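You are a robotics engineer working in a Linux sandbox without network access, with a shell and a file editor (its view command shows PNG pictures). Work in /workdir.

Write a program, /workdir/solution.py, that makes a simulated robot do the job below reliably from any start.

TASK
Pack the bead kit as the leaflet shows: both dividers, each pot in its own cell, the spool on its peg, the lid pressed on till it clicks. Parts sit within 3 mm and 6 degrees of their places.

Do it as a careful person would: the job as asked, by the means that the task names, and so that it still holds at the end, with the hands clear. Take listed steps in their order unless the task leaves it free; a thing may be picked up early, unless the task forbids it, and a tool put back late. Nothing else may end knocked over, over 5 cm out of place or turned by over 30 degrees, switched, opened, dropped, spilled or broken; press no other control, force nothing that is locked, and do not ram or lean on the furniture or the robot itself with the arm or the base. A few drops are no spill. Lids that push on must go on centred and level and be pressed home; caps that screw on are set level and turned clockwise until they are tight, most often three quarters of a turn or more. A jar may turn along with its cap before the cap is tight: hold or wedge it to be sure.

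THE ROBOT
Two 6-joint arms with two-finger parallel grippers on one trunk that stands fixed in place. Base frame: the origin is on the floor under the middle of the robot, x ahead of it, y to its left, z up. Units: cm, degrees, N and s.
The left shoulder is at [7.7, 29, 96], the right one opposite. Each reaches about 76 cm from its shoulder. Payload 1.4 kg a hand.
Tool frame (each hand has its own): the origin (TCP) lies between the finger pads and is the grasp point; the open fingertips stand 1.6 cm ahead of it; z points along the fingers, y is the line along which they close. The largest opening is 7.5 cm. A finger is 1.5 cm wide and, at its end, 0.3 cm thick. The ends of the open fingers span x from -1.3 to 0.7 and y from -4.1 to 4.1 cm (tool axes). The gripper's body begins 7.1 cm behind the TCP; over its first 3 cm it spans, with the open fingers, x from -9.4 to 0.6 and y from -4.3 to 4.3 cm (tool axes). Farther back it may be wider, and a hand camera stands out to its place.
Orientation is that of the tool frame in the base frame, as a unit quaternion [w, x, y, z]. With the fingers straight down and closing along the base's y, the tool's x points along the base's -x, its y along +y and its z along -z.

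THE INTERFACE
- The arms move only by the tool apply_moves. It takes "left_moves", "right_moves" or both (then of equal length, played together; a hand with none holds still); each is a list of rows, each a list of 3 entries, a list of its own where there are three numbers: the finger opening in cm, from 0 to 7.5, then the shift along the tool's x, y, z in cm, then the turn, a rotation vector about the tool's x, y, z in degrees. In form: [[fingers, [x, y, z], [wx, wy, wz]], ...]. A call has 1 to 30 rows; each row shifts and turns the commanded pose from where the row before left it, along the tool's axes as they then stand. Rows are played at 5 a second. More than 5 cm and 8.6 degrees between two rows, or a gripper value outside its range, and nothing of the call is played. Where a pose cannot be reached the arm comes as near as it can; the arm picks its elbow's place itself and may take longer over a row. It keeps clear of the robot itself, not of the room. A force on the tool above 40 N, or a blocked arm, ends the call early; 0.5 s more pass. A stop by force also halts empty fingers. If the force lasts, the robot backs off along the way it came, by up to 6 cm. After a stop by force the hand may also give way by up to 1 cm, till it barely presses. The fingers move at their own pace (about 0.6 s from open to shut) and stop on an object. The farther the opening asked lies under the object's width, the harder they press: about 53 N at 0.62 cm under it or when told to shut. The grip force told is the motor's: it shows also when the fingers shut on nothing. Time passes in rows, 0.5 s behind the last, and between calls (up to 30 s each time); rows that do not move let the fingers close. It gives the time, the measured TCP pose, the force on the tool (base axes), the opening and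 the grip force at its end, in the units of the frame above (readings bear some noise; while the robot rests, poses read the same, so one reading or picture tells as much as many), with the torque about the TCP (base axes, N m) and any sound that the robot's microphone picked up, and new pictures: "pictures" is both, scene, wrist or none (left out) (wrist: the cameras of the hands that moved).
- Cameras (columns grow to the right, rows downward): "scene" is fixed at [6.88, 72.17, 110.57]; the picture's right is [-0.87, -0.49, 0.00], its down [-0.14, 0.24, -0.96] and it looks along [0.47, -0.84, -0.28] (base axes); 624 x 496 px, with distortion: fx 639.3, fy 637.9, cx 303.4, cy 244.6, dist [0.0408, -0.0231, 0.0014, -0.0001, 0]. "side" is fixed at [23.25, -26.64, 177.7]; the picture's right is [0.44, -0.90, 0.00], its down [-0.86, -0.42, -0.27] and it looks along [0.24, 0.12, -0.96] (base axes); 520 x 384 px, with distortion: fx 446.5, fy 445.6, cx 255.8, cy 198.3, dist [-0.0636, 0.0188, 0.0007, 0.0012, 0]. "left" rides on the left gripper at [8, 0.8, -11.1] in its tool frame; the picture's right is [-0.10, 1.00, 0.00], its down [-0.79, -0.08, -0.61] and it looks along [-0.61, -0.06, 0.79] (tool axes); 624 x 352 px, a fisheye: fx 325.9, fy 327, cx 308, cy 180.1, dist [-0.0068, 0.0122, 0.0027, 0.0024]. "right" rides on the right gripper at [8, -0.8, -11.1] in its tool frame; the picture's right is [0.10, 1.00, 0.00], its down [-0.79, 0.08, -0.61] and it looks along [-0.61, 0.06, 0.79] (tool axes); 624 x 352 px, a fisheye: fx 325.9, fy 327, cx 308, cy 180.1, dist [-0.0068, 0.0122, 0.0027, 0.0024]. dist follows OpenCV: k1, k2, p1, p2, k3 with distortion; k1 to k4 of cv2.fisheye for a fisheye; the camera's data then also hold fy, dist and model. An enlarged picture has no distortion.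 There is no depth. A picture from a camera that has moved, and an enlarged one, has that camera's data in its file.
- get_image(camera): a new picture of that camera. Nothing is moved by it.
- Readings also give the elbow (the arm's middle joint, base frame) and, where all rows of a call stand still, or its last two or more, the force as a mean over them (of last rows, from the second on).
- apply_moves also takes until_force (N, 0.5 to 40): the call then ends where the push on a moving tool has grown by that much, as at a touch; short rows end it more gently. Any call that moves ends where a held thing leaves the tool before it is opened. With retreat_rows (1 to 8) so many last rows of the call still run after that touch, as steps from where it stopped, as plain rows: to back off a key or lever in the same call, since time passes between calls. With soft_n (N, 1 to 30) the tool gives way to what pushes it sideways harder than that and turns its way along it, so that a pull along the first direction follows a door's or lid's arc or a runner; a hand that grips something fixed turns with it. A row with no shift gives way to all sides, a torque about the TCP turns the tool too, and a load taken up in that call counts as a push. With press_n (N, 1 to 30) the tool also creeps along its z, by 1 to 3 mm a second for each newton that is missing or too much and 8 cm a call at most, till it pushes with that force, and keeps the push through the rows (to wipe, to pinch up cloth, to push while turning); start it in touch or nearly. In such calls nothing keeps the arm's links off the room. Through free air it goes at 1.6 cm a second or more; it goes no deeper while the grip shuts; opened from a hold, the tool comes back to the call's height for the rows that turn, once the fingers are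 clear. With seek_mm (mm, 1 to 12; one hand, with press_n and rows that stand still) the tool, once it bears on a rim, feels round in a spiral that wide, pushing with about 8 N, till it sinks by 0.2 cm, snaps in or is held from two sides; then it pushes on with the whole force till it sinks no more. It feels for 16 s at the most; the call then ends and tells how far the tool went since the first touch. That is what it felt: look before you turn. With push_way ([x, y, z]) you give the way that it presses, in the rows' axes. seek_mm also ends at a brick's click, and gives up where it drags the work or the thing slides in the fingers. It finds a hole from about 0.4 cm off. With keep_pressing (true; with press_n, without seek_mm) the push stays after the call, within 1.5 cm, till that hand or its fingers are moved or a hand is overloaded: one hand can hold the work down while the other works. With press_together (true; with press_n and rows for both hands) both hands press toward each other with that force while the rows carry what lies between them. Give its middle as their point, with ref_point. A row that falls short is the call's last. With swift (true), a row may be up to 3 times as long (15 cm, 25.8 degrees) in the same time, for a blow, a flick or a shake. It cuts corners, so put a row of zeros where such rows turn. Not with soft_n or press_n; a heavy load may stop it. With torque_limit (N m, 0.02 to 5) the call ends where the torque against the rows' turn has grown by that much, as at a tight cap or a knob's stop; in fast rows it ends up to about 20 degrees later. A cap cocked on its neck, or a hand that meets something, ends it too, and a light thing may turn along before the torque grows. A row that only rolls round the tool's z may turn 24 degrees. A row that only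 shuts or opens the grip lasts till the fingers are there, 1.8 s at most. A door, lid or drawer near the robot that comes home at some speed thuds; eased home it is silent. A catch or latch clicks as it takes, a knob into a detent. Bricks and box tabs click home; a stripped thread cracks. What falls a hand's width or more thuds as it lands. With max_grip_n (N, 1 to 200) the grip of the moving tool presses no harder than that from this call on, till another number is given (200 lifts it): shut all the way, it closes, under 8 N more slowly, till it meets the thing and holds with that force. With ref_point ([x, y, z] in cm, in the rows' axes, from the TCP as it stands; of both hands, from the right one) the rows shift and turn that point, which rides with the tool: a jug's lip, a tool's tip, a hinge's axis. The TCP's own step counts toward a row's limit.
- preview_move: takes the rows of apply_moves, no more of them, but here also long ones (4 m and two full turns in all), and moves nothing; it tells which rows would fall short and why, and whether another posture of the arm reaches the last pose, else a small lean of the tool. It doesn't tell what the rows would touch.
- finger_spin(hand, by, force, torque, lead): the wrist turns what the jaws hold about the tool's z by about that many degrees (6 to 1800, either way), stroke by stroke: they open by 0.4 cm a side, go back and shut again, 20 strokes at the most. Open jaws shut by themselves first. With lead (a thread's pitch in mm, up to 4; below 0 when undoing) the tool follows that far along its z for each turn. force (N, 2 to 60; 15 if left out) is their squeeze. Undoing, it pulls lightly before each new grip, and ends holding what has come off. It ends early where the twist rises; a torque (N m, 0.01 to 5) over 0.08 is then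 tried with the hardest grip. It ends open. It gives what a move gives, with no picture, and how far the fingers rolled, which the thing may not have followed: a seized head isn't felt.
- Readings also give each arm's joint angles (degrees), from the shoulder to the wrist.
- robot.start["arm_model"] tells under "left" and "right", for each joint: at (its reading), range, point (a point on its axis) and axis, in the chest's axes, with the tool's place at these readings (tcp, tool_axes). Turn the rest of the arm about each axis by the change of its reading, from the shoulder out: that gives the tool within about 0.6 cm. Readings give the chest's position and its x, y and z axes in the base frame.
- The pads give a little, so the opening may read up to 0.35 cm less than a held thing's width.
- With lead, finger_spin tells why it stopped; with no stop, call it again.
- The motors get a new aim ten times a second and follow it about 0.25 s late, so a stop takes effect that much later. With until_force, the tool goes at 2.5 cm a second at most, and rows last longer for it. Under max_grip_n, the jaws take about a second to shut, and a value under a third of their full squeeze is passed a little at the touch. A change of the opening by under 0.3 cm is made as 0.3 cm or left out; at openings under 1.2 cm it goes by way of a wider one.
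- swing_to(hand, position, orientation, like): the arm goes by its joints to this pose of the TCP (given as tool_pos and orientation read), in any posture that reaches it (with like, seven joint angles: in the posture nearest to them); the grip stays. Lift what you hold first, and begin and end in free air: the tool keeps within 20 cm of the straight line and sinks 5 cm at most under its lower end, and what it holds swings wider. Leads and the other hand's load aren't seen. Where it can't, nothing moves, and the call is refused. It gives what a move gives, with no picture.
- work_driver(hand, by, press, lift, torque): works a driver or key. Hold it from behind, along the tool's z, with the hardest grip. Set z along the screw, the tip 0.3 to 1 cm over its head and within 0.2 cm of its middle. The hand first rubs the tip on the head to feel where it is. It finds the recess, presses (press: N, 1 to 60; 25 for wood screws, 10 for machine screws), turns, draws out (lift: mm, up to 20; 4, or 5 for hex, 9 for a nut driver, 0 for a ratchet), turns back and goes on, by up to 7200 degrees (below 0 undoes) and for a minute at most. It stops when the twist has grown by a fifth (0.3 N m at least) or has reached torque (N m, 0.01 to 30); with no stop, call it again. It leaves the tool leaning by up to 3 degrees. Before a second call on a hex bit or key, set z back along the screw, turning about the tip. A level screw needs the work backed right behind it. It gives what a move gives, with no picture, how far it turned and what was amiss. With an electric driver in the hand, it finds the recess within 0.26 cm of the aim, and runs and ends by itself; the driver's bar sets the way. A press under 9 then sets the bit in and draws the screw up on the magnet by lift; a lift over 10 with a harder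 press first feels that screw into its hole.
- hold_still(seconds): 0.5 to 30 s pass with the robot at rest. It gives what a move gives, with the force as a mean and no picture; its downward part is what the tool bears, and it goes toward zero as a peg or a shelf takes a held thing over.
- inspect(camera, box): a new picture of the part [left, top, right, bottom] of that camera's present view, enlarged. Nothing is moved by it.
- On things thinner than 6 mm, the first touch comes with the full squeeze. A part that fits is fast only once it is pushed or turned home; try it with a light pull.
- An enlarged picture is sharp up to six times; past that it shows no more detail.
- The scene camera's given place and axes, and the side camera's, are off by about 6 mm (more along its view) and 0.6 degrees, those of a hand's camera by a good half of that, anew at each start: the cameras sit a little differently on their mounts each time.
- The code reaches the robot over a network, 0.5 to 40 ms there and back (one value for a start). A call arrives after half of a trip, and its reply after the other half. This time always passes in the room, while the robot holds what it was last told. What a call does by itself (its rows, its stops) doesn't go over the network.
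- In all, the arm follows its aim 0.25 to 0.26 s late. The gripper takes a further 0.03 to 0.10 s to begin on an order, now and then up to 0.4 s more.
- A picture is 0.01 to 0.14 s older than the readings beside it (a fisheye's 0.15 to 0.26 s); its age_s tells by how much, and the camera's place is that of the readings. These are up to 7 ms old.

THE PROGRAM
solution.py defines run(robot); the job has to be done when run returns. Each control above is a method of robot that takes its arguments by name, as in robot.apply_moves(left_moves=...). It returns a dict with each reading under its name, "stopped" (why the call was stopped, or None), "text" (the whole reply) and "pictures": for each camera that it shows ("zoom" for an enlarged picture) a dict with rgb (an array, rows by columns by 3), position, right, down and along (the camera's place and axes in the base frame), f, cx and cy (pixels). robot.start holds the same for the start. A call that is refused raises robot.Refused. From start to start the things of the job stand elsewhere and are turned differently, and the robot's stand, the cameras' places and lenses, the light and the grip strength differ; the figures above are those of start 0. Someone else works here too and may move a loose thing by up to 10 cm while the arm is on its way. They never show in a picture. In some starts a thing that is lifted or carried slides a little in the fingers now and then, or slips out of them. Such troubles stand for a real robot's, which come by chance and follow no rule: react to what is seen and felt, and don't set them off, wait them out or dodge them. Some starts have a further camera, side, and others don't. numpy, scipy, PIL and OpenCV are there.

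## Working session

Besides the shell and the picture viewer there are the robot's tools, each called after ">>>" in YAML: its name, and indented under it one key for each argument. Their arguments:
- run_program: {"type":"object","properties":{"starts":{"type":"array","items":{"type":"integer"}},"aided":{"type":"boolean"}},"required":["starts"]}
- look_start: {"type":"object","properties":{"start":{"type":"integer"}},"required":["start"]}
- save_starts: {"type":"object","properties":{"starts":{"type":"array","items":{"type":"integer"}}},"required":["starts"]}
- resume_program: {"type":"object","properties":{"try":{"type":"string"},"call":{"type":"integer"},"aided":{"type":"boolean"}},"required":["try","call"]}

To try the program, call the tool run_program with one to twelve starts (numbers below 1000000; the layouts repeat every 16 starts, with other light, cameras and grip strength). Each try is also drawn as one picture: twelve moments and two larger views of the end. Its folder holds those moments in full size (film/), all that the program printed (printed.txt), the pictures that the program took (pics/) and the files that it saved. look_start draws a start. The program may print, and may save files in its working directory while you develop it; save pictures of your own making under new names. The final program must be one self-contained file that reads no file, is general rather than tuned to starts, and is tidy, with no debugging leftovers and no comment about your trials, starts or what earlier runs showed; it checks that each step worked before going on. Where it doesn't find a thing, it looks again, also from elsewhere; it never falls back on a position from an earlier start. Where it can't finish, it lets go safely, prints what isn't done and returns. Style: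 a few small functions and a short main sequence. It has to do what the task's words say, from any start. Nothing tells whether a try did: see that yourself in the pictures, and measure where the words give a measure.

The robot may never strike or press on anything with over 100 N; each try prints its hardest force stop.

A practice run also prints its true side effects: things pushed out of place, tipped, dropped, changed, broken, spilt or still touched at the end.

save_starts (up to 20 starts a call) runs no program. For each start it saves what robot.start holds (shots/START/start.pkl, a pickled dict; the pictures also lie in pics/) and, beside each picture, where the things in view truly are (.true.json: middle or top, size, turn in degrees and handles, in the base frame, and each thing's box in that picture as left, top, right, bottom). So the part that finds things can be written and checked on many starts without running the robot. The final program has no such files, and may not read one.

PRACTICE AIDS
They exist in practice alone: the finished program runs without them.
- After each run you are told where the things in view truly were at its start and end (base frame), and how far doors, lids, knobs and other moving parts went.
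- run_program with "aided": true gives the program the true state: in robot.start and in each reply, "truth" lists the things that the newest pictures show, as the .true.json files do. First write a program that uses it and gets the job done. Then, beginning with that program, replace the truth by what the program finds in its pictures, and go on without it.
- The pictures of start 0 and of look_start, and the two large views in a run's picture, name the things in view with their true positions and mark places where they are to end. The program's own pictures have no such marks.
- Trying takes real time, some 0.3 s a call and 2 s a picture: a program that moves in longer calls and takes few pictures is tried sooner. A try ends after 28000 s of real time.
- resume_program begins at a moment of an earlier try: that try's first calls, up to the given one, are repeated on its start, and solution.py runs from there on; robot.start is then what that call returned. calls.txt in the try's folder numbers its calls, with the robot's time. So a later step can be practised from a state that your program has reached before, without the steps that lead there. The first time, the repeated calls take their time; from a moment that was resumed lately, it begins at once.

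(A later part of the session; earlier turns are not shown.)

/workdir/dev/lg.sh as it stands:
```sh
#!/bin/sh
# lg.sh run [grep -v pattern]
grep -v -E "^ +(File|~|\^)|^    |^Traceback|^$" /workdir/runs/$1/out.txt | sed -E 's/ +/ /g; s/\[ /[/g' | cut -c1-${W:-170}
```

```bash
cd /workdir && W=190 dev/lg.sh 013_start19 | grep -v "  case\| case left\| case right" | head -230
```

```text
 36 c11 v3 case [46.50 3.50 74.00 0.00 0.00 60.00] 0.61
 48 c16 v5 tips True [8.23 0.57 -11.10 -28.54 -31.44 91.76]
 62 c21 v7 tips True [8.22 -0.62 -10.39 -30.62 -27.75 81.16]
 75 c25 v9 calibrate left [46.93 2.45 73.70 -1.11 2.13 -120.33] 0.94
 79 c28 v11 calibrate left [48.04 1.50 74.18 0.81 -1.08 -120.32] 0.94
 86 c31 v13 calibrate left [47.94 1.52 74.09 1.16 -1.55 -123.10] 0.92
 97 c35 v15 calibrate right [48.62 5.28 75.51 7.93 -0.85 -120.49] 0.80
 101 c38 v17 calibrate right [46.87 0.34 73.60 -0.35 0.21 -122.57] 0.93
 108 c41 v19 calibrate right [46.54 0.78 73.85 0.91 0.47 -123.05] 0.76
 108 c41 v19 offsets [1.72 -0.19 0.90 -1.87 -0.22 -0.27 -3.98 0.72 0.83 4.88 -1.53 -2.26 -0.41] rms 0.82 max 2.59
 140 c52 v23 lid [62.40 10.00 73.59 0.00 0.00 96.00] 0.42
 140 c52 v23 spool [34.30 -35.70 73.59 0.00 0.00 0.00] 0.54
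 140 c52 v23 pink pot [44.30 -19.50 73.59 0.00 0.00 0.00] 0.58
 140 c52 v23 yellow pot [41.10 -26.70 73.59 0.00 0.00 0.00] 0.62
 140 c52 v23 blue pot [52.70 -24.70 73.59 0.00 0.00 0.00] 0.61
 140 c52 v23 orange pot [42.30 -40.90 73.59 0.00 0.00 0.00] 0.55
 140 c52 v23 short divider [46.25 22.85 74.19 0.00 0.00 93.00] 0.56
 140 c52 v23 long divider [41.10 22.80 74.19 0.00 0.00 87.00] 0.73
 140 c52 v23 front 30.00
 140 c52 v23 case to [42.32 0.09 73.59 0.00 0.00 140.52] cost 0.23 []
 140 c52 v23 plan case 2.53 ('left', array([42.32, 0.09, 140.52]), 'pitch', 10)
 157 c57 v24 sight case [46.68 0.64 73.64 -0.30 -0.28 -122.45] moved [0.02 0.02 0.05] score 0.68 support 0.89
 162 c59 v24 gripped 0.23 [-0.03 -0.09 -0.10 0.21 -0.09 -0.29] q [32.69 52.35 76.35 52.92 99.79 92.01]
 165 c62 v25 hold [-0.12 0.04 0.03 0.58 0.03 -0.10] 0.81
 177 c67 v25 set down [-0.01 -0.18 -0.23 -0.20 0.02 -0.22]
 185 c74 v26 calibrate left [42.46 0.52 73.63 0.38 0.22 140.96] 0.99
 190 c77 v27 calibrate left [42.54 0.54 73.73 -0.03 0.03 141.20] 0.96
 197 c79 v28 calibrate left [42.53 0.42 73.60 0.11 0.57 141.34] 0.94
 208 c82 v29 calibrate right [42.62 0.61 73.62 -0.22 0.03 141.04] 0.72
 212 c85 v30 calibrate right [42.70 0.56 73.51 0.32 -1.08 141.14] 0.94
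 220 c88 v31 calibrate right [42.48 0.59 73.83 0.23 -0.32 140.85] 0.90
 220 c88 v31 plan long divider 1.10 ('left', array([40.11, 2.24, -39.10]), 'pitch', 0)
 235 c93 v32 sight long divider [41.68 22.11 74.32 -0.12 0.10 -91.12] moved [0.58 -0.69 0.13] score 0.78 support 0.68
 240 c95 v32 gripped 0.21 [-0.00 0.07 -0.08 -0.11 -0.12 0.14] q [17.00 37.60 104.52 39.42 90.07 -71.70]
 253 c103 v34 SEEN long divider [-0.53 -0.19 4.32 -11.77 -0.52 -179.48] change [-0.25 -0.03 -0.07 -0.01 -0.43 0.13] support 0.63
 253 c103 v34 AIM [-0.06 -0.58 -0.11] away [-0.47 0.15 -0.97 1.33 2.15 -0.16] taps [0.85 0.85 0.85] q [37.01 49.06 72.14 53.19 90.09 0.12]
 255 c107 v36 SEEN long divider [-0.44 0.05 4.50 -10.64 1.12 -179.62] change [-0.00 0.01 0.25 -0.24 0.76 -0.00] support 0.67
 255 c107 v36 AIM [-0.47 0.13 -0.05] away [-0.24 0.26 -1.21 1.68 0.93 -0.03] taps [0.85 0.77 0.85] q [37.01 49.06 72.14 53.07 89.41 0.12]
 259 c112 v38 SEEN long divider [-0.68 0.00 4.27 -12.34 0.63 -179.52] change [0.01 -0.01 -0.26 0.16 -0.71 -0.01] support 0.62
 259 c112 v38 AIM [0.30 -0.01 -0.06] away [-0.47 0.39 -0.89 2.12 1.96 -0.05] taps [1.01 0.77 0.85] q [37.01 49.06 72.14 52.77 89.50 0.12]
 262 c115 v40 SEEN long divider [-0.50 0.05 4.32 -8.41 0.62 -179.77] change [-0.01 0.01 0.27 -0.28 0.50 -0.00] support 0.73
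 262 c115 v40 AIM [-0.32 0.14 -0.03] away [-0.28 0.30 -1.16 0.53 0.03 -0.02] taps [1.01 0.77 0.85] q [37.11 51.01 69.20 55.60 89.81 0.22]
 264 c118 v42 SEEN long divider [-0.48 -0.00 4.14 -8.58 0.31 -179.73] change [-0.02 0.00 -0.00 0.01 -0.07 0.01] support 0.68
 264 c118 v42 AIM [-0.19 -0.03 -0.06] away [-0.30 0.24 -0.97 0.45 0.24 -0.06] taps [1.01 0.77 0.85] q [37.11 51.01 69.61 55.20 89.99 0.22]
 266 c121 v44 SEEN long divider [-0.04 0.11 1.94 4.10 -3.50 179.88] change [0.08 -0.10 -0.15 -2.10 0.00 -0.03] support 0.60
 266 c121 v44 ENDS [-4.90 -0.11 1.71 4.99 -0.11 2.16] [-2.5, 1.6, 1.2]
 268 c122 v44 down [-5.9, 5.3, 1.4]
 268 c124 v46 SEEN long divider [-0.08 0.09 1.15 -0.95 -0.04 -179.81] change [-0.05 0.01 -0.16 0.29 0.01 0.02] support 0.53
 269 c125 v46 down [0.1, -0.8, 2.7]
 269 c127 v48 SEEN long divider [-0.04 0.07 0.26 -0.92 0.82 -179.97] change [0.06 -0.01 0.15 -0.32 -0.25 0.04] support 0.46
 275 c133 v50 SEEN long divider [0.07 -0.04 0.19 -0.44 0.44 -0.01] change [0.13 0.05 0.28 -0.45 0.26 -0.12] support 0.69
 275 c133 v50 VERIFY long divider [0.07 -0.04 0.19 -0.44 0.44 -0.01]
 275 c133 v50 case to [41.99 2.25 73.73 0.00 0.00 -131.43] cost 0.61 []
 275 c133 v50 plan case 1.88 ('left', array([41.99, 2.25, -131.43]), 'pitch', 0)
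 283 c137 v51 sight case [42.24 0.50 73.82 -0.09 -0.01 140.74] moved [0.02 0.02 -0.10] score 0.58 support 0.84
 288 c139 v51 gripped 0.21 [-0.14 -0.29 0.36 0.69 -0.37 0.01] q [40.44 60.51 60.91 59.11 90.49 -86.53]
 291 c142 v52 hold [0.02 0.22 0.05 0.25 0.07 0.03] 0.91
 302 c147 v52 set down [0.24 -0.14 -0.41 -0.32 -0.49 0.33]
 307 c151 v52 plan short divider 1.95 ('left', array([39.71, 0.17, -41.76]), 'pitch', 10)
 315 c155 v53 sight short divider [46.70 22.26 74.32 -0.14 0.21 -90.75] moved [0.45 -0.59 0.13] score 0.75 support 0.88
 320 c157 v53 gripped 0.21 [-0.01 0.07 -0.29 -0.37 0.12 -0.22] q [12.13 44.50 90.99 43.97 80.12 -76.42]
 334 c165 v55 SEEN short divider [0.52 -0.10 3.66 -0.01 -6.57 0.31] change [0.29 -0.02 -0.04 -0.09 -0.69 0.36] support 0.71
 334 c165 v55 AIM [0.41 0.18 -0.38] away [-0.24 0.38 -0.46 1.06 1.15 -0.32] taps [1.01 0.77 0.85] q [39.67 45.02 81.58 38.87 89.93 0.21]
 336 c169 v57 SEEN short divider [0.34 -0.02 3.59 -0.13 -6.44 -0.19] change [-0.03 -0.04 -0.04 -0.46 -0.19 -0.39] support 0.66
 336 c169 v57 AIM [0.10 0.11 0.17] away [-0.18 0.17 -0.40 1.05 0.99 0.19] taps [1.09 0.69 0.85] q [39.67 45.02 81.58 39.14 90.21 -0.00]
 338 c172 v59 SEEN short divider [0.09 -0.13 2.30 -2.06 -4.87 -0.00] change [0.04 -0.06 0.00 -1.82 0.47 0.25] support 0.58
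 338 c172 v59 ENDS [-4.24 -0.14 1.93 4.43 -0.12 2.67] [-2.6, 1.7, 1.2]
 344 c177 v61 SEEN short divider [0.60 0.13 3.85 -0.30 -6.18 -0.06] change [-0.00 -0.01 0.00 -0.17 0.12 -0.08] support 0.63
 344 c177 v61 AIM [0.35 -0.35 0.16] away [-0.47 0.24 -0.69 1.01 0.68 0.07] taps [1.09 0.69 0.85] q [40.29 44.81 81.43 39.20 92.21 0.12]
 349 c183 v63 SEEN short divider [0.43 0.02 3.84 -0.59 -5.83 -0.01] change [-0.01 0.01 -0.01 0.05 0.01 0.12] support 0.61
 349 c183 v63 AIM [-0.00 -0.05 0.05] away [-0.26 0.21 -0.70 1.00 0.22 0.04] taps [1.17 0.69 0.85] q [40.29 44.81 81.43 39.50 91.80 0.12]
 351 c186 v65 SEEN short divider [0.02 -0.01 2.38 -0.40 -4.61 0.14] change [0.03 0.01 0.02 0.18 -0.25 0.01] support 0.56
 351 c186 v65 ENDS [-4.32 -0.02 2.03 4.36 -0.00 2.73] [-2.7, 2.6, 1.3]
 358 c191 v67 SEEN short divider [0.72 0.10 4.14 1.43 -6.48 0.41] change [-0.05 0.08 -0.01 1.54 0.13 0.33] support 0.69
 358 c191 v67 AIM [0.34 -0.44 -0.36] away [-0.52 0.37 -0.95 -0.07 2.04 -0.48] taps [1.17 0.69 0.85] q [40.34 44.69 81.00 39.58 92.17 0.10]
 360 c195 v69 SEEN short divider [0.69 0.01 4.10 0.99 -6.29 0.12] change [-0.01 -0.01 -0.02 -0.18 0.10 -0.03] support 0.66
 360 c195 v69 AIM [0.30 -0.11 -0.12] away [-0.45 0.39 -0.92 0.13 1.62 -0.16] taps [1.17 0.69 0.85] q [40.34 44.69 81.00 39.81 91.83 -0.12]
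 362 c198 v71 SEEN short divider [0.40 0.02 4.06 1.64 -5.75 0.06] change [-0.00 0.02 0.01 0.65 0.03 -0.15] support 0.67
 362 c198 v71 AIM [-0.29 -0.14 -0.08] away [-0.24 0.18 -0.92 -0.71 1.65 -0.13] taps [1.17 0.69 0.85] q [40.34 44.69 81.00 40.09 91.83 -0.12]
 363 c201 v73 SEEN short divider [0.51 -0.04 4.07 1.14 -6.04 0.18] change [0.01 -0.00 0.00 -0.30 -0.07 0.18] support 0.67
 363 c201 v73 AIM [-0.05 0.02 -0.23] away [-0.27 0.31 -0.91 -0.14 1.53 -0.23] taps [1.17 0.61 0.85] q [40.34 44.69 81.00 39.82 91.60 -0.12]
 365 c204 v75 SEEN short divider [-0.01 -0.13 2.43 -0.52 -4.04 0.31] change [0.04 -0.08 -0.00 -1.71 -0.11 -0.21] support 0.54
 365 c204 v75 ENDS [-4.35 -0.15 2.12 4.33 -0.10 2.73] [0.6, 0.8, 2.5]
 371 c209 v77 SEEN short divider [0.48 -0.04 4.21 -0.24 -6.98 -0.06] change [0.00 -0.01 0.03 -0.08 -0.69 -0.20] support 0.61
 371 c209 v77 AIM [-0.16 0.11 0.04] away [-0.27 0.29 -0.98 1.51 1.30 0.06] taps [1.17 0.61 0.85] q [40.41 43.97 82.19 39.30 92.01 -0.30]
 374 c212 v79 SEEN short divider [-0.00 -0.03 2.26 -0.31 -3.92 0.67] change [-0.01 0.01 -0.03 -0.10 0.63 0.12] support 0.58
 374 c212 v79 ENDS [-4.34 -0.08 1.97 4.33 0.03 2.56] [-2.0, 2.1, 0.5]
 377 c214 v79 down [-5.3, 4.6, 0.5]
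 377 c216 v81 SEEN short divider [0.04 -0.01 1.47 0.41 0.35 0.46] change [-0.03 0.04 -0.02 0.52 0.32 0.37] support 0.49
 379 c217 v81 down [-1.1, 1.4, 3.0]
 379 c219 v83 SEEN short divider [0.01 -0.04 0.17 0.41 -0.78 -0.25] change [0.01 -0.04 -0.00 0.15 -0.60 -0.79] support 0.52
 384 c225 v85 SEEN short divider [0.00 -0.00 0.17 -0.16 -0.73 -0.07] change [-0.00 -0.08 0.22 0.06 -0.68 -0.45] support 0.67
 384 c225 v85 VERIFY short divider [0.00 -0.00 0.17 -0.16 -0.73 -0.07]
 384 c225 v85 plan pink pot 3.60 ('right', array([42.68, 0.63, 121.32]), 'pitch', 0)
 401 c231 v86 sight pink pot [43.41 -20.48 73.30 -0.05 0.11 13.15] moved [-0.89 -0.98 -0.29] score 0.94 support 0.83
 406 c233 v86 gripped 3.56 [-0.03 -0.12 -0.10 -0.00 -0.21 0.07] q [18.42 45.80 85.31 42.58 91.41 3.23]
 419 c241 v88 SEEN pink pot [-0.12 0.76 3.66 1.15 8.99 -104.76] change [-0.77 -0.38 0.37 -5.19 5.44 -0.02] support 0.67
 419 c241 v88 AIM [-0.46 -2.07 -0.04] away [-0.63 0.45 -1.06 1.83 7.63 0.02] taps [0.85 0.85 0.85] q [48.92 54.97 58.52 59.01 91.27 -74.41]
 424 c244 v90 SEEN pink pot [0.06 -0.31 3.44 -2.37 -6.17 -103.70] change [0.40 0.32 -0.05 3.84 -4.71 1.17] support 0.77
 424 c244 v90 AIM [-1.07 0.87 1.31] away [0.28 -0.16 -0.84 -2.62 -5.09 -1.28] taps [0.85 0.85 0.85] q [46.91 60.48 47.64 67.56 84.81 -76.53]
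 428 c247 v92 SEEN pink pot [-0.64 -0.21 3.90 -2.16 1.55 -104.68] change [0.01 -0.05 0.03 -0.66 -0.33 0.19] support 0.65
 428 c247 v92 AIM [0.10 0.61 0.31] away [-0.29 -0.60 -1.31 -1.72 1.54 -0.30] taps [0.85 0.85 0.85] q [49.08 57.02 53.72 61.51 90.11 -73.13]
 434 c254 v94 SEEN pink pot [-0.79 -0.08 3.91 -2.40 1.90 -105.24] change [0.02 0.00 0.00 0.02 -0.28 -0.49] support 0.65
 434 c254 v94 AIM [0.50 0.25 -0.26] away [-0.47 -0.61 -1.32 -1.90 1.85 0.27] taps [0.93 0.93 0.85] q [49.08 57.02 53.41 61.40 90.67 -73.13]
 435 c257 v96 SEEN pink pot [-0.53 -0.13 3.93 -2.07 1.34 -105.56] change [0.03 0.01 -0.06 -0.14 -0.07 -0.32] support 0.65
 435 c257 v96 AIM [0.01 0.36 -0.56] away [-0.26 -0.46 -1.33 -1.66 1.34 0.56] taps [0.93 0.93 0.85] q [49.08 57.02 53.41 61.95 90.67 -73.13]
 439 c261 v98 SEEN pink pot [-0.23 -0.04 0.49 1.11 -1.69 -103.71] change [-0.05 0.17 0.06 2.47 0.24 1.37] support 0.87
 439 c261 v98 low miss [-0.24 0.20 1.28]
 447 c267 v98 down [-0.09 0.10 0.17 2.20 0.34 0.48]
 452 c273 v100 SEEN pink pot [-0.25 0.17 0.14 0.07 0.55 -0.17] change [-0.34 0.10 0.26 0.02 0.65 -0.19] support 0.94
 452 c273 v100 VERIFY pink pot [-0.25 0.17 0.14 0.07 0.55 -0.17]
 452 c273 v100 plan yellow pot 2.26 ('right', array([39.49, -2.89, 46.22]), 'pitch', 0)
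 460 c277 v101 sight yellow pot [39.77 -27.48 73.33 -0.03 0.06 13.43] moved [-1.33 -0.78 -0.26] score 0.94 support 0.81
 466 c279 v101 gripped 3.56 [0.17 0.04 -0.14 -0.22 0.19 -0.26] q [9.41 36.89 101.53 34.80 91.60 -5.72]
 478 c287 v103 SEEN yellow pot [-0.05 0.34 3.15 -19.32 -7.25 177.29] change [-0.51 -0.22 -0.23 -4.29 13.53 -1.26] support 0.34
 478 c287 v103 AIM [0.37 -0.18 -0.17] away [-0.47 -0.32 -0.79 -0.51 1.05 0.17] taps [1.09 0.93 0.85] q [43.63 51.23 65.22 55.51 91.33 -4.50]
 479 c290 v105 SEEN yellow pot [-0.02 0.28 3.17 18.81 6.22 -178.24] change [-0.43 -0.19 -0.28 -3.63 12.88 0.89] support 0.32
 479 c290 v105 AIM [0.10 -0.14 -0.16] away [-0.38 -0.26 -0.86 -0.36 0.84 0.17] taps [1.09 0.93 0.85] q [43.63 51.23 65.22 55.89 91.33 -4.50]
 483 c294 v107 SEEN yellow pot [0.08 0.26 0.49 19.96 5.99 -178.50] change [-0.48 -0.19 -0.25 -3.60 13.41 0.36] support 0.38
 483 c294 v107 low miss [0.01 -0.07 -0.03]
 485 c295 v107 down [-0.14 -0.01 -0.11 -0.13 0.18 -0.03]
 490 c301 v109 SEEN yellow pot [0.86 0.05 0.16 0.97 -13.64 1.69] change [0.85 0.08 0.38 1.12 -13.84 1.70] support 0.55
 490 c301 v109 VERIFY yellow pot [0.86 0.05 0.16 0.97 -13.64 1.69]
 490 c301 v109 plan blue pot 3.89 ('right', array([39.47, 3.71, 91.31]), 'pitch', 10)
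 496 c305 v110 sight blue pot [51.99 -26.48 73.38 -0.28 -0.19 14.07] moved [-0.71 -1.78 -0.21] score 0.90 support 0.85
 502 c307 v110 gripped 3.56 [-0.12 -0.05 0.07 0.03 0.03 0.04] q [8.84 50.93 74.13 38.23 90.00 -7.14]
 514 c315 v112 SEEN blue pot [0.61 0.08 4.12 0.13 -0.51 -133.84] change [-0.49 0.15 0.30 0.89 0.72 1.11] support 0.58
 514 c315 v112 AIM [-2.62 0.00 1.19] away [0.38 0.51 -1.52 -0.04 -0.41 -1.16] taps [1.09 0.93 0.85] q [50.16 50.20 64.77 49.87 84.07 -42.62]
 517 c318 v114 SEEN blue pot [-0.50 0.26 3.23 -2.89 1.42 -133.79] change [0.02 -0.11 -0.01 -1.19 -1.24 1.37] support 0.54
 517 c318 v114 AIM [0.30 -0.46 1.26] away [-0.52 -0.17 -0.63 -1.71 1.88 -1.18] taps [1.09 0.93 0.85] q [50.31 51.70 64.02 47.62 84.70 -41.33]
 520 c322 v116 SEEN blue pot [-0.40 0.01 3.30 -2.93 0.59 -134.78] change [-0.10 0.16 0.06 0.37 0.11 -0.22] support 0.47
 520 c322 v116 AIM [0.19 0.02 0.19] away [-0.28 -0.29 -0.70 -1.98 1.26 -0.19] taps [1.09 0.93 0.85] q [50.31 51.70 64.02 47.88 84.40 -40.58]
 524 c326 v118 SEEN blue pot [-0.52 0.47 0.96 1.55 3.84 -134.36] change [-0.09 -0.29 0.01 -1.68 3.00 0.58] support 0.64
 524 c326 v118 low miss [0.03 -1.11 0.76]
 529 c330 v118 down [0.28 -0.31 0.24 -1.25 1.71 0.42]
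 534 c336 v120 SEEN blue pot [-0.60 -0.19 0.14 -0.08 1.13 1.27] change [-0.86 -0.09 0.31 -0.16 1.30 1.18] support 0.88
 534 c336 v120 VERIFY blue pot [-0.60 -0.19 0.14 -0.08 1.13 1.27]
 534 c336 v120 plan orange pot 2.54 ('right', array([36.48, 0.50, 91.31]), 'pitch', 0)
 542 c340 v121 sight orange pot [41.15 -41.68 73.45 -0.16 -0.01 -15.05] moved [-1.15 -0.78 -0.14] score 0.91 support 0.86
 547 c342 v121 gripped 3.56 [0.06 0.01 0.12 0.11 0.10 0.00] q [-13.95 42.09 91.13 40.02 91.42 -0.86]
 560 c350 v123 SEEN orange pot [-0.55 0.37 3.66 -0.88 -2.15 -134.92] change [-0.36 0.15 0.25 2.77 0.12 -0.06] support 0.62
 560 c350 v123 AIM [0.12 -1.07 0.07] away [-0.65 -0.14 -1.06 -1.25 -1.32 -0.07] taps [1.09 0.85 0.85] q [53.01 47.37 71.43 52.52 91.30 -40.28]
 564 c355 v125 SEEN orange pot [-0.36 0.10 3.65 -0.66 -3.17 -135.25] change [0.00 -0.00 -0.00 0.06 0.05 -0.39] support 0.64
 564 c355 v125 AIM [-0.21 -0.38 -0.28] away [-0.32 -0.18 -1.05 -1.38 -2.13 0.26] taps [1.01 0.85 0.85] q [53.01 47.37 71.43 52.67 90.47 -40.28]
 568 c359 v127 SEEN orange pot [-0.19 0.20 0.42 2.39 4.67 -135.44] change [-0.28 -0.20 0.14 -2.79 3.94 -0.66] support 0.58
 568 c359 v127 low miss [0.01 -0.66 -0.47]
 581 c370 v127 down [0.10 -0.13 0.35 -2.27 2.85 -0.57]
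 586 c376 v129 SEEN orange pot [-0.21 -0.25 0.14 -0.44 0.42 -0.30] change [-0.30 -0.31 0.25 -0.74 0.46 -0.68] support 0.74
 586 c376 v129 VERIFY orange pot [-0.21 -0.25 0.14 -0.44 0.42 -0.30]
 586 c376 v129 plan spool 6.00 ('right', array([45.07, 6.73, 45.98]), 'pitch', 20)
 597 c381 v130 sight spool [32.63 -36.35 73.98 -1.39 -0.71 -14.84] moved [-1.67 -0.65 0.40] score 0.81 support 0.67
 602 c383 v130 gripped 4.39 [0.10 -0.08 0.07 -0.06 0.29 -0.09] q [-7.91 8.90 143.29 0.11 93.67 4.42]
 617 c391 v132 SEEN spool [-0.18 -0.65 4.07 1.46 1.13 -179.40] change [-0.36 0.02 0.09 -1.31 1.71 0.01] support 0.53
 617 c391 v132 AIM [-0.86 1.79 -0.09] away [0.36 -0.57 -1.46 1.18 -0.14 -0.57] taps [1.01 1.50 1.01] q [46.77 56.09 54.93 40.83 89.91 -1.08]
 621 c394 v134 SEEN spool [-0.32 0.18 3.63 1.20 0.23 179.30] change [-0.03 0.00 0.04 0.23 0.07 -0.44] support 0.55
 621 c394 v134 AIM [-0.14 -0.56 -0.51] away [-0.33 -0.10 -1.03 -0.66 0.43 0.68] taps [1.01 1.50 1.01] q [45.72 54.27 59.71 36.20 89.13 -1.18]
 623 c398 v136 SEEN spool [-0.35 -0.03 3.64 1.20 1.17 178.87] change [0.00 0.00 -0.00 0.10 0.09 -0.69] support 0.56
 623 c398 v136 AIM [-0.08 -0.16 -1.15] away [-0.21 -0.27 -1.05 -1.09 0.00 1.11] taps [1.01 1.50 1.01] q [45.72 54.27 59.71 36.20 88.57 -1.18]
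 635 c410 v138 SEEN spool [-0.40 0.08 3.47 1.21 0.30 178.51] change [-0.00 -0.00 0.01 -0.19 0.19 -0.88] support 0.58
 635 c410 v138 AIM [0.19 -0.51 -1.39] away [-0.32 -0.23 -0.88 -0.72 0.39 1.47] taps [1.41 1.50 1.01] q [45.72 54.27 59.88 35.54 88.61 -1.93]
 639 c413 v140 SEEN spool [-0.50 -0.07 3.74 1.96 0.14 179.21] change [-0.00 -0.00 -0.00 0.01 -0.01 -1.17] support 0.55
 639 c413 v140 AIM [0.17 0.06 -0.86] away [-0.28 -0.41 -1.15 -0.97 0.81 0.77] taps [1.41 1.50 1.01] q [45.81 53.79 60.63 35.14 88.20 -3.37]
 644 c419 v142 SEEN spool [-0.61 -0.10 3.79 2.56 2.10 178.21] change [0.10 0.04 -0.07 1.32 -0.38 -1.03] support 0.49
 644 c419 v142 AIM [0.38 -0.11 -1.84] away [-0.33 -0.50 -1.20 -2.15 0.17 1.72] taps [1.50 1.50 1.01] q [45.81 53.79 60.18 35.29 88.20 -3.68]
 647 c422 v144 SEEN spool [-0.42 0.05 3.15 -1.27 1.95 -179.58] change [-0.09 -0.04 0.07 -1.13 0.29 0.15] support 0.55
 647 c422 v144 AIM [0.44 0.06 0.41] away [-0.32 -0.26 -0.55 0.29 1.46 -0.39] taps [1.50 1.50 1.01] q [46.30 54.60 60.18 35.28 88.99 -5.50]
 648 c425 v146 SEEN spool [-0.23 0.04 3.12 -0.52 2.16 -179.70] change [-0.00 -0.00 0.00 -0.12 0.11 -0.10] support 0.53
 648 c425 v146 AIM [0.06 0.01 0.29] away [-0.18 -0.13 -0.52 0.73 1.22 -0.27] taps [1.50 1.50 1.01] q [46.30 54.60 60.18 35.62 88.99 -5.50]
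 652 c429 v148 SEEN spool [-0.06 -0.01 0.73 0.26 -0.80 179.63] change [-0.04 -0.03 -0.07 0.36 0.24 -0.49] support 0.26
 652 c429 v148 low miss [-0.53 0.14 0.07]
 656 c432 v148 down [-0.09 0.06 0.34 -0.81 0.12 0.14]
 662 c438 v150 SEEN spool [0.10 0.05 0.22 1.50 -0.98 1.76] change [-0.15 0.22 0.58 2.07 -0.82 1.14] support 0.42
 662 c438 v150 VERIFY spool [0.10 0.05 0.22 1.50 -0.98 1.76]
 662 c439 v151 plan lid 8 None
 662 c439 v151 plan lid 28.15 ('left', array([42.00, -14.00, -150.00]), 'pitch', 40)
 682 c446 v152 sight lid [58.39 6.97 73.76 0.24 -0.49 -84.11] moved [-4.01 -3.03 0.17] score 0.12 support 0.41
 682 c447 v153 sight lid [57.37 3.15 74.12 0.29 -0.99 -83.12] moved [-5.03 -6.85 0.53] score 0.33 support 0.50
 706 c457 v157 lid [57.40 3.80 73.73 0.00 0.00 96.00] 0.37
 706 c457 v157 front 30.00
 706 c457 v157 plan lid 28.12 ('left', array([42.00, -14.00, -150.00]), 'pitch', 40)
 721 c462 v158 sight lid [57.55 3.04 73.89 -0.45 -0.65 -83.91] moved [0.15 -0.76 0.16] score 0.50 support 0.71
 726 c464 v158 gripped 6.34 [-0.26 0.05 0.02 0.14 -0.22 -0.21] q [30.44 56.77 68.75 22.38 113.29 31.87]
 729 c467 v159 hold [0.08 0.07 0.03 -0.11 -0.38 0.05] 0.56
 740 c472 v159 set down [-0.22 -0.06 -1.20 0.32 0.19 -0.41]
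 745 c476 v159 plan lid 1.43 ('right', array([42.17, 2.39, 44.82]), 'pitch', 10)
 760 c482 v160 sight lid [42.64 -13.80 72.98 0.70 -0.76 30.70] moved [0.40 0.16 -0.75] score 0.35 support 0.57
 766 c484 v160 gripped 1.33 [-0.07 -0.01 -0.11 0.13 0.05 0.13] q [27.77 37.92 97.23 27.41 89.46 -4.80]
 768 c487 v161 hold [-0.11 0.11 0.23 -0.21 0.54 -0.17] 0.64
 787 c502 v165 sunk [0.09 0.01 0.99 -0.07 -0.20 0.05] [-4.4, -4.1, 1.1]
 788 c505 v167 press 0.50 [0.11 0.08 0.95 -0.04 -0.18 0.07] [-1.0, -0.3, 3.6]
 789 c506 v167 press 1.00 [0.13 0.13 0.90 0.08 -0.22 0.04] [3.2, 2.9, 6.3]
 791 c507 v167 press 1.50 [0.19 0.12 0.72 0.06 -0.33 0.03] [4.3, 4.7, 7.6]
 792 c508 v167 press 2.00 [0.23 0.16 0.68 0.08 -0.45 0.10] [2.4, 2.1, 8.5]
 793 c509 v167 press 2.50 [0.30 0.23 0.59 0.27 -0.56 0.14] [3.1, 3.5, 9.1]
 794 c510 v167 press 3.00 [0.37 0.23 0.44 0.35 -0.76 0.09] [3.9, 3.2, 11.2]
 795 c511 v167 press 3.50 [0.47 0.28 0.34 0.61 -1.03 0.09] [4.6, 3.2, 12.7]
 796 c512 v167 press 4.00 [0.51 0.36 0.19 1.03 -1.17 0.08] [4.4, 2.2, 13.8]
 797 c513 v167 press 4.50 [0.59 0.41 0.10 1.19 -1.47 0.05] [3.7, 2.7, 15.3]
 798 c514 v167 press 5.00 [0.64 0.43 0.05 1.21 -1.58 0.05] [1.6, 1.4, 18.5]
 800 c515 v167 press 5.50 [0.70 0.45 -0.00 1.28 -1.82 0.02] [1.5, 1.0, 17.8]
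 800 c517 v169 Traceback (most recent call last):
Refused: row 1 steps farther than a row can; nothing moved
 800 c517 v169 end
```

```bash
cd /workdir && ls runs/013_start19 runs/013_start19/film | head -40; cat dev/sv.py dev/crop.py dev/raw.py dev/u4.py dev/v3.py
```

```text
runs/013_start19:
calls.txt
film
film.png
log.pkl
out.txt
pics
printed.txt
solution.py

runs/013_start19/film:
00_0s.png
01_26s.png
02_69s.png
03_108s.png
04_140s.png
05_182s.png
06_262s.png
07_329s.png
08_408s.png
09_503s.png
10_696s.png
11_800s.png
# sv.py run views... [c] [wN] : montage of views with fits
from lib import *
a=sys.argv[1:];cls='c' in a;w=[int(x[1:]) for x in a if x[0]=='w'] or [400];ims=[]
for x in a:
    if 'start' in x: D=load(x)
    elif x[0].isdigit():
        r=[int(k) for k in x.split('-')]
        for i in range(r[0],min(r[-1]+1,len(D['views']))):
            ims.append(show(D,i))
            if cls: ims.append(show(D,i,True))
H=max(i.shape[0] for i in ims);ims=[cv2.copyMakeBorder(i,0,H-i.shape[0],0,0,0) for i in ims]
mont('/workdir/dev/a.png',ims,min(len(ims),max(1,1900//w[0])),w[0])
# crop.py run view:name[:margin] ... [n = no overlay] [gG gain] [wN]
from lib import *
a=sys.argv[1:];w=[int(x[1:]) for x in a if x[0]=='w'] or [620];g=[float(x[1:]) for x in a if x[0]=='g'] or [1];ims=[];K=kit()
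for x in a:
    if 'start' in x: D=load(x)
    elif ':' in x:
        i,n,*m=x.split(':');i=int(i);m=float(m[0]) if m else 1
        f=[f for f in D['fits'] if f['view']==i and f['name'].startswith(n)][-1];v=view(D,i);v.camera=f['camera'];t=K[f['name']]
        px=v.pixels(around(t,f['T'],m));c=(px.min(0)+px.max(0))/2;h=(px.max(0)-px.min(0)).max()/2;k=w[0]/2/h
        raw=np.float32(cv2.imdecode(D['views'][i]['pic']['rgb'],1))*D['views'][i]['gains']*g[0]
        im=cv2.warpAffine(np.clip(raw[:,:,::-1],0,255).astype(np.uint8),np.array([[k,0,w[0]/2-k*c[0]],[0,k,w[0]/2-k*c[1]]]),(w[0],w[0]),flags=cv2.INTER_CUBIC)
        if 'n' not in a:
          for col,pts in t.shapes:
            P,N=outline(v,f['T'],pts)
            for p in v.pixels(place(f['T'],P[::2])): cv2.circle(im,tuple(np.round(((p-c)*k+w[0]/2)*8).astype(int).tolist()),8,(0,0,255),-1,cv2.LINE_AA,3)
        cv2.putText(im,'v%d %.2f'%(i,f['support']),(5,20),0,.7,(0,255,255),2);ims.append(im)
mont('/workdir/dev/a.png',ims,min(len(ims),1900//w[0]),w[0])
# raw.py run view:x0,y0,size ... [gG] [wN]  (coordinates in 470-wide terms)
from lib import *
a=sys.argv[1:];w=[int(x[1:]) for x in a if x[0]=='w'] or [620];g=[float(x[1:]) for x in a if x[0]=='g'] or [1];ims=[]
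for x in a:
    if 'start' in x: D=load(x)
    elif ':' in x:
        i,b=x.split(':');i=int(i);raw=np.float32(cv2.imdecode(D['views'][i]['pic']['rgb'],1))*D['views'][i]['gains']*g[0]
        x0,y0,s=[float(k)*raw.shape[1]/470 for k in b.split(',')];k=w[0]/s
        im=cv2.warpAffine(np.clip(raw[:,:,::-1],0,255).astype(np.uint8),np.array([[k,0,-k*x0],[0,k,-k*y0]]),(w[0],w[0]),flags=cv2.INTER_CUBIC)
        cv2.putText(im,'v%d'%i,(5,20),0,.7,(0,255,255),2);ims.append(im)
mont('/workdir/dev/a.png',ims,min(len(ims),1900//w[0]),w[0])
# u4.py run views... [c] [r] [wN]: edge points found for the logged fits (r: refit first)
from lib import *
def drawfit(v,thing,T,im):
    for c,corners in thing.shapes:
        P,N=outline(v,T,corners);px=v.pixels(place(T,P));o=find_edges(v,px,N,4,c)
        vis=(v.classes_at(px[:,None]+N[:,None]*[[-2],[4]])!=HIDDEN).all(1)
        for a,d,k in zip(px,o,vis):
            col=(0,255,0) if abs(d)<1.3 else (0,255,255) if np.isfinite(d) else (0,0,255) if k else (255,0,0)
            if np.abs(a).max()<3000: cv2.circle(im,tuple(np.round(a*8).astype(int).tolist()),9,col,-1,cv2.LINE_AA,3)
    return im
if __name__=='__main__':
    a=sys.argv[1:];w=[int(x[1:]) for x in a if x[0]=='w'] or [470];ims=[];K=kit()
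    for x in a:
        if 'start' in x: D=load(x)
        elif x[0].isdigit():
            r=[int(k) for k in x.split('-')]
            for i in range(r[0],r[-1]+1):
                v=view(D,i);im=bgr(v);best={}
                for f in D['fits']:
                    if f['view']==i and f['support']>=best.get(f['name'],f)['support']: best[f['name']]=f
                for f in best.values(): v.camera=f['camera'];drawfit(v,K[f['name']],f['T'],im)
                cv2.putText(im,'v%d '%i+' '.join('%s %.2f'%(f['name'][:5],f['support']) for f in best.values()),(5,im.shape[0]-10),0,.9,(0,255,255),2)
                ims.append(im)
                if 'c' in a: ims.append(PAL[v.classes])
    H=max(i.shape[0] for i in ims);ims=[cv2.copyMakeBorder(i,0,H-i.shape[0],0,0,0) for i in ims]
    mont('/workdir/dev/a.png',ims,min(len(ims),max(1,1900//w[0])),w[0])
from lib import *
runs=sys.argv[1:];T=[];S=[];G=[];SE=[]
for r in runs:
    D=load(r)
    for p in D['plays']:
        a=p['aims']
        if p['by']=='tap_wrist':
            for j in(3,4,5):
                amp=a[0,j]-a[1,j]
                if amp: T.append((r,p['side'],j,amp,p['q'][j]-p['q0'][j]))
        if p['by']=='sink': S.append((r[-2:],p['side'][0],a[-1,1]-p['q0'][1]-p['sag'][1],p['q'][1]-p['q0'][1],a[-1,1]-p['q'][1]-p['sag'][1],abs(np.delete(p['q']-p['q0'],1)).max()))
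        if p['by']=='glide':
            lead=DRAG*np.clip((a[-1]-p['q0']-p['sag'])/0.9,-1,1);G.append(np.r_[(a[-1]-p['q']-p['sag'])*np.sign(a[-1]-p['q0']-p['sag']),a[-1]-p['q0']-p['sag']])
        if p['by']=='settle' and len(a)>=11: SE.append(a[-1]-p['q']-p['sag'])
for r in runs:
  for side in('left','right'):
    for j in(3,4,5):
        x=sorted((abs(a),d*np.sign(a),a>0) for rr,s,k,a,d in T if rr==r and s==side and k==j)
        if x: print(r[-2:],side[0],j,' '.join('%.1f%s%.1f'%(a,'>' if u else '<',d) for a,d,u in x[::1+len(x)//16]))
print('sink lag',' '.join('%s%s:%.1f/%.2f'%(r,s,c,l) for r,s,c,d,l,o in S))
G=np.array(G)
for j in range(6):
    for sg in(1,-1):
        m=G[:,6+j]*sg>1.3
        if m.any(): print('glide lag',j,sg,m.sum(),np.percentile(G[m,j],[10,50,90]))
print('settle',np.std(SE,0)/0.4)
```

```bash
cd /workdir/dev && python3 sv.py 013_start19 33 34 49 50 87 88 99 100 147 148 149 150 w470
```

```text
(no output)
```

View /workdir/dev/a.png

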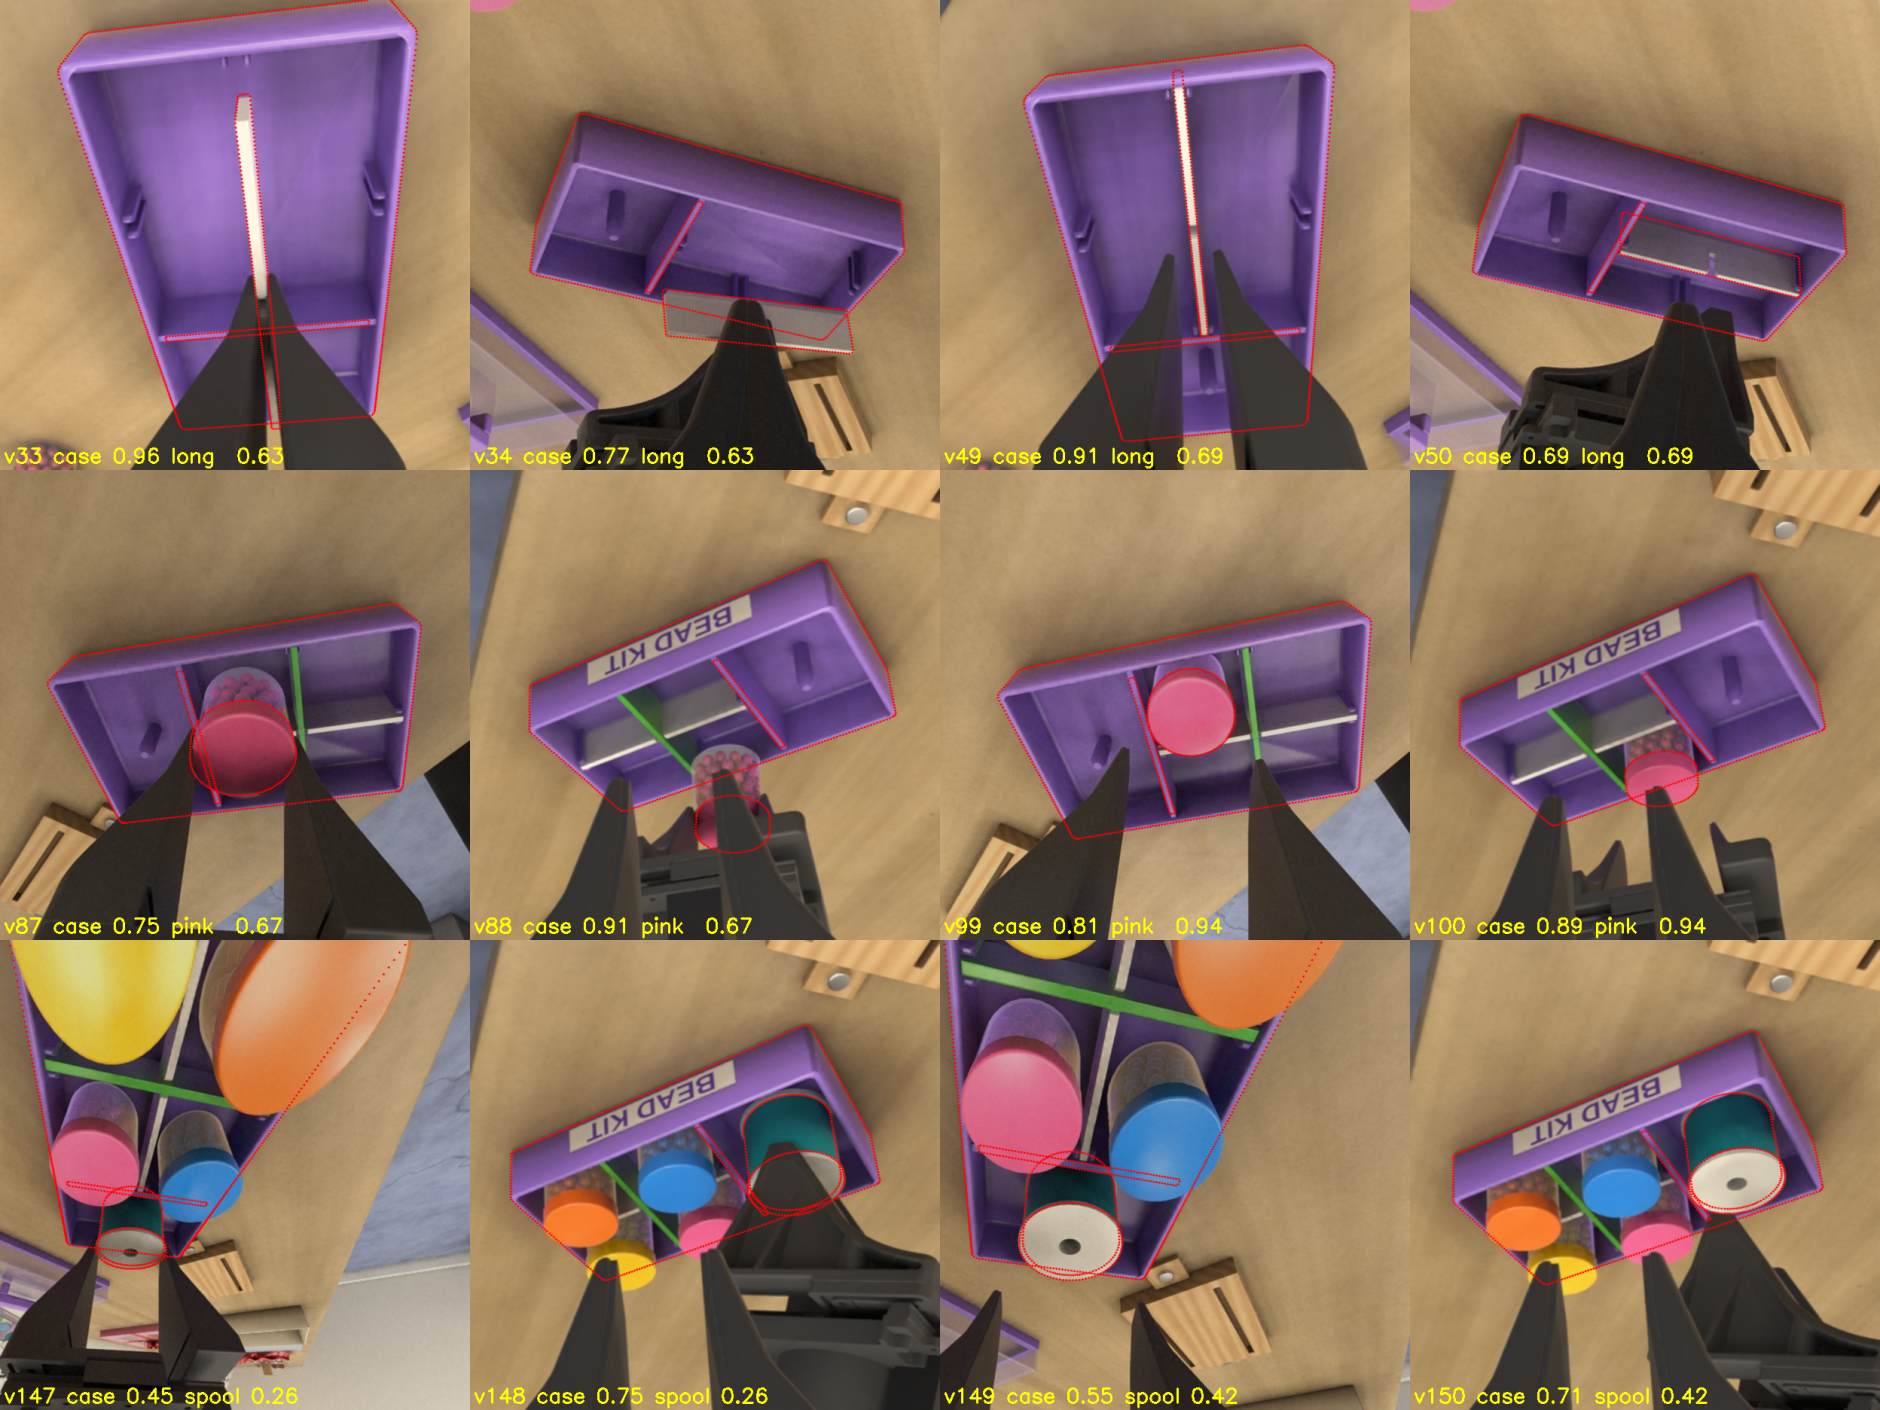

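```bash
cd /workdir/dev && cat v1.py v2.py | head -60; python3 sv.py 013_start19 158 160 162 163 164 165 166 167 168 169 w470
```

```text
from lib import *
class R: pass
r=R();r.start=pickle.load(open('/workdir/shots/3/start.pkl','rb'));h=Hand(r,'left')
for p in (0,10,20,30):
    print(p,[ (rad,h.solve(pose(*h.base,rz=-35)@pose(rad,0,74+4.0)@tool(0,0,0,0,p)@PAD)[0][1:4].round().astype(int).tolist()) for rad in (36,39,42,45,48,51)])
T,J=h.chain(h.solve(pose(*h.base,rz=0)@pose(44,0,78)@tool(0,0,0,0,20)@PAD)[0]);print(J)
for s in range(16):
    L=layout(s);print(s,{k[:6]:tuple(six(v)[[0,1,5]].round().astype(int).tolist()) for k,v in L.items() if k in('case','long divider','lid','spool')},[tuple(v[:2,3].round().astype(int).tolist()) for k,v in L.items() if 'pot' in k])
from lib import *
D=load('011_start3')
def hsv(i,pts):
    v=view(D,i);H=cv2.cvtColor(v.rgb,cv2.COLOR_RGB2HSV);k=v.rgb.shape[1]/470
    print(i,v.rgb.shape,[(n,int(H[int(y*k),int(x*k),0]),round(float(H[int(y*k),int(x*k),1]),2),int(H[int(y*k),int(x*k),2])) for n,x,y in pts])
hsv(43,[('wside',220,254),('wside',220,247),('wside',120,253),('wside',120,247),('glare',246,175),('glare',300,150),('gend',152,190),('top',220,262)])
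hsv(33,[('end',216,55),('end',217,68),('top',222,120)])
hsv(36,[('end',228,62),('end',229,78),('glare',180,290),('glare',160,310)])
hsv(54,[('pink',250,400),('pink',280,390),('gside',300,50),('gside',400,100),('gside',220,10),('finger',60,350),('finger',420,330),('finger',440,400)])
hsv(51,[('pink',330,370),('pink',300,400),('finger',70,400),('finger',420,400),('finger',90,300)])
class R: pass
r=R();r.start=pickle.load(open('/workdir/shots/3/start.pkl','rb'))
for side in('left','right'):
  h=Hand(r,side);print(h.low,h.high)
  for rad,ang,ht,p in((24,-10,28,30),(26,0,26,30),(28,5,26,30),(26,0,26,20)):
    P=h.perch(rad,ang,ht)[:3,3];yaw=np.degrees(np.arctan2(3-P[1],41-P[0]));T=tool(*P,yaw,p);q,m=h.solve(T);c=(T@h.mount)[:3,3];d=np.array([41,3,77])-c
    print(side,q,round(m,2),c,'dist',norm(d).round(),'elev',np.degrees(np.arcsin(-d[2]/norm(d))).round(),'az',round(yaw),project(h.lens,place(inv(T@h.mount),[41,3,77])))
```

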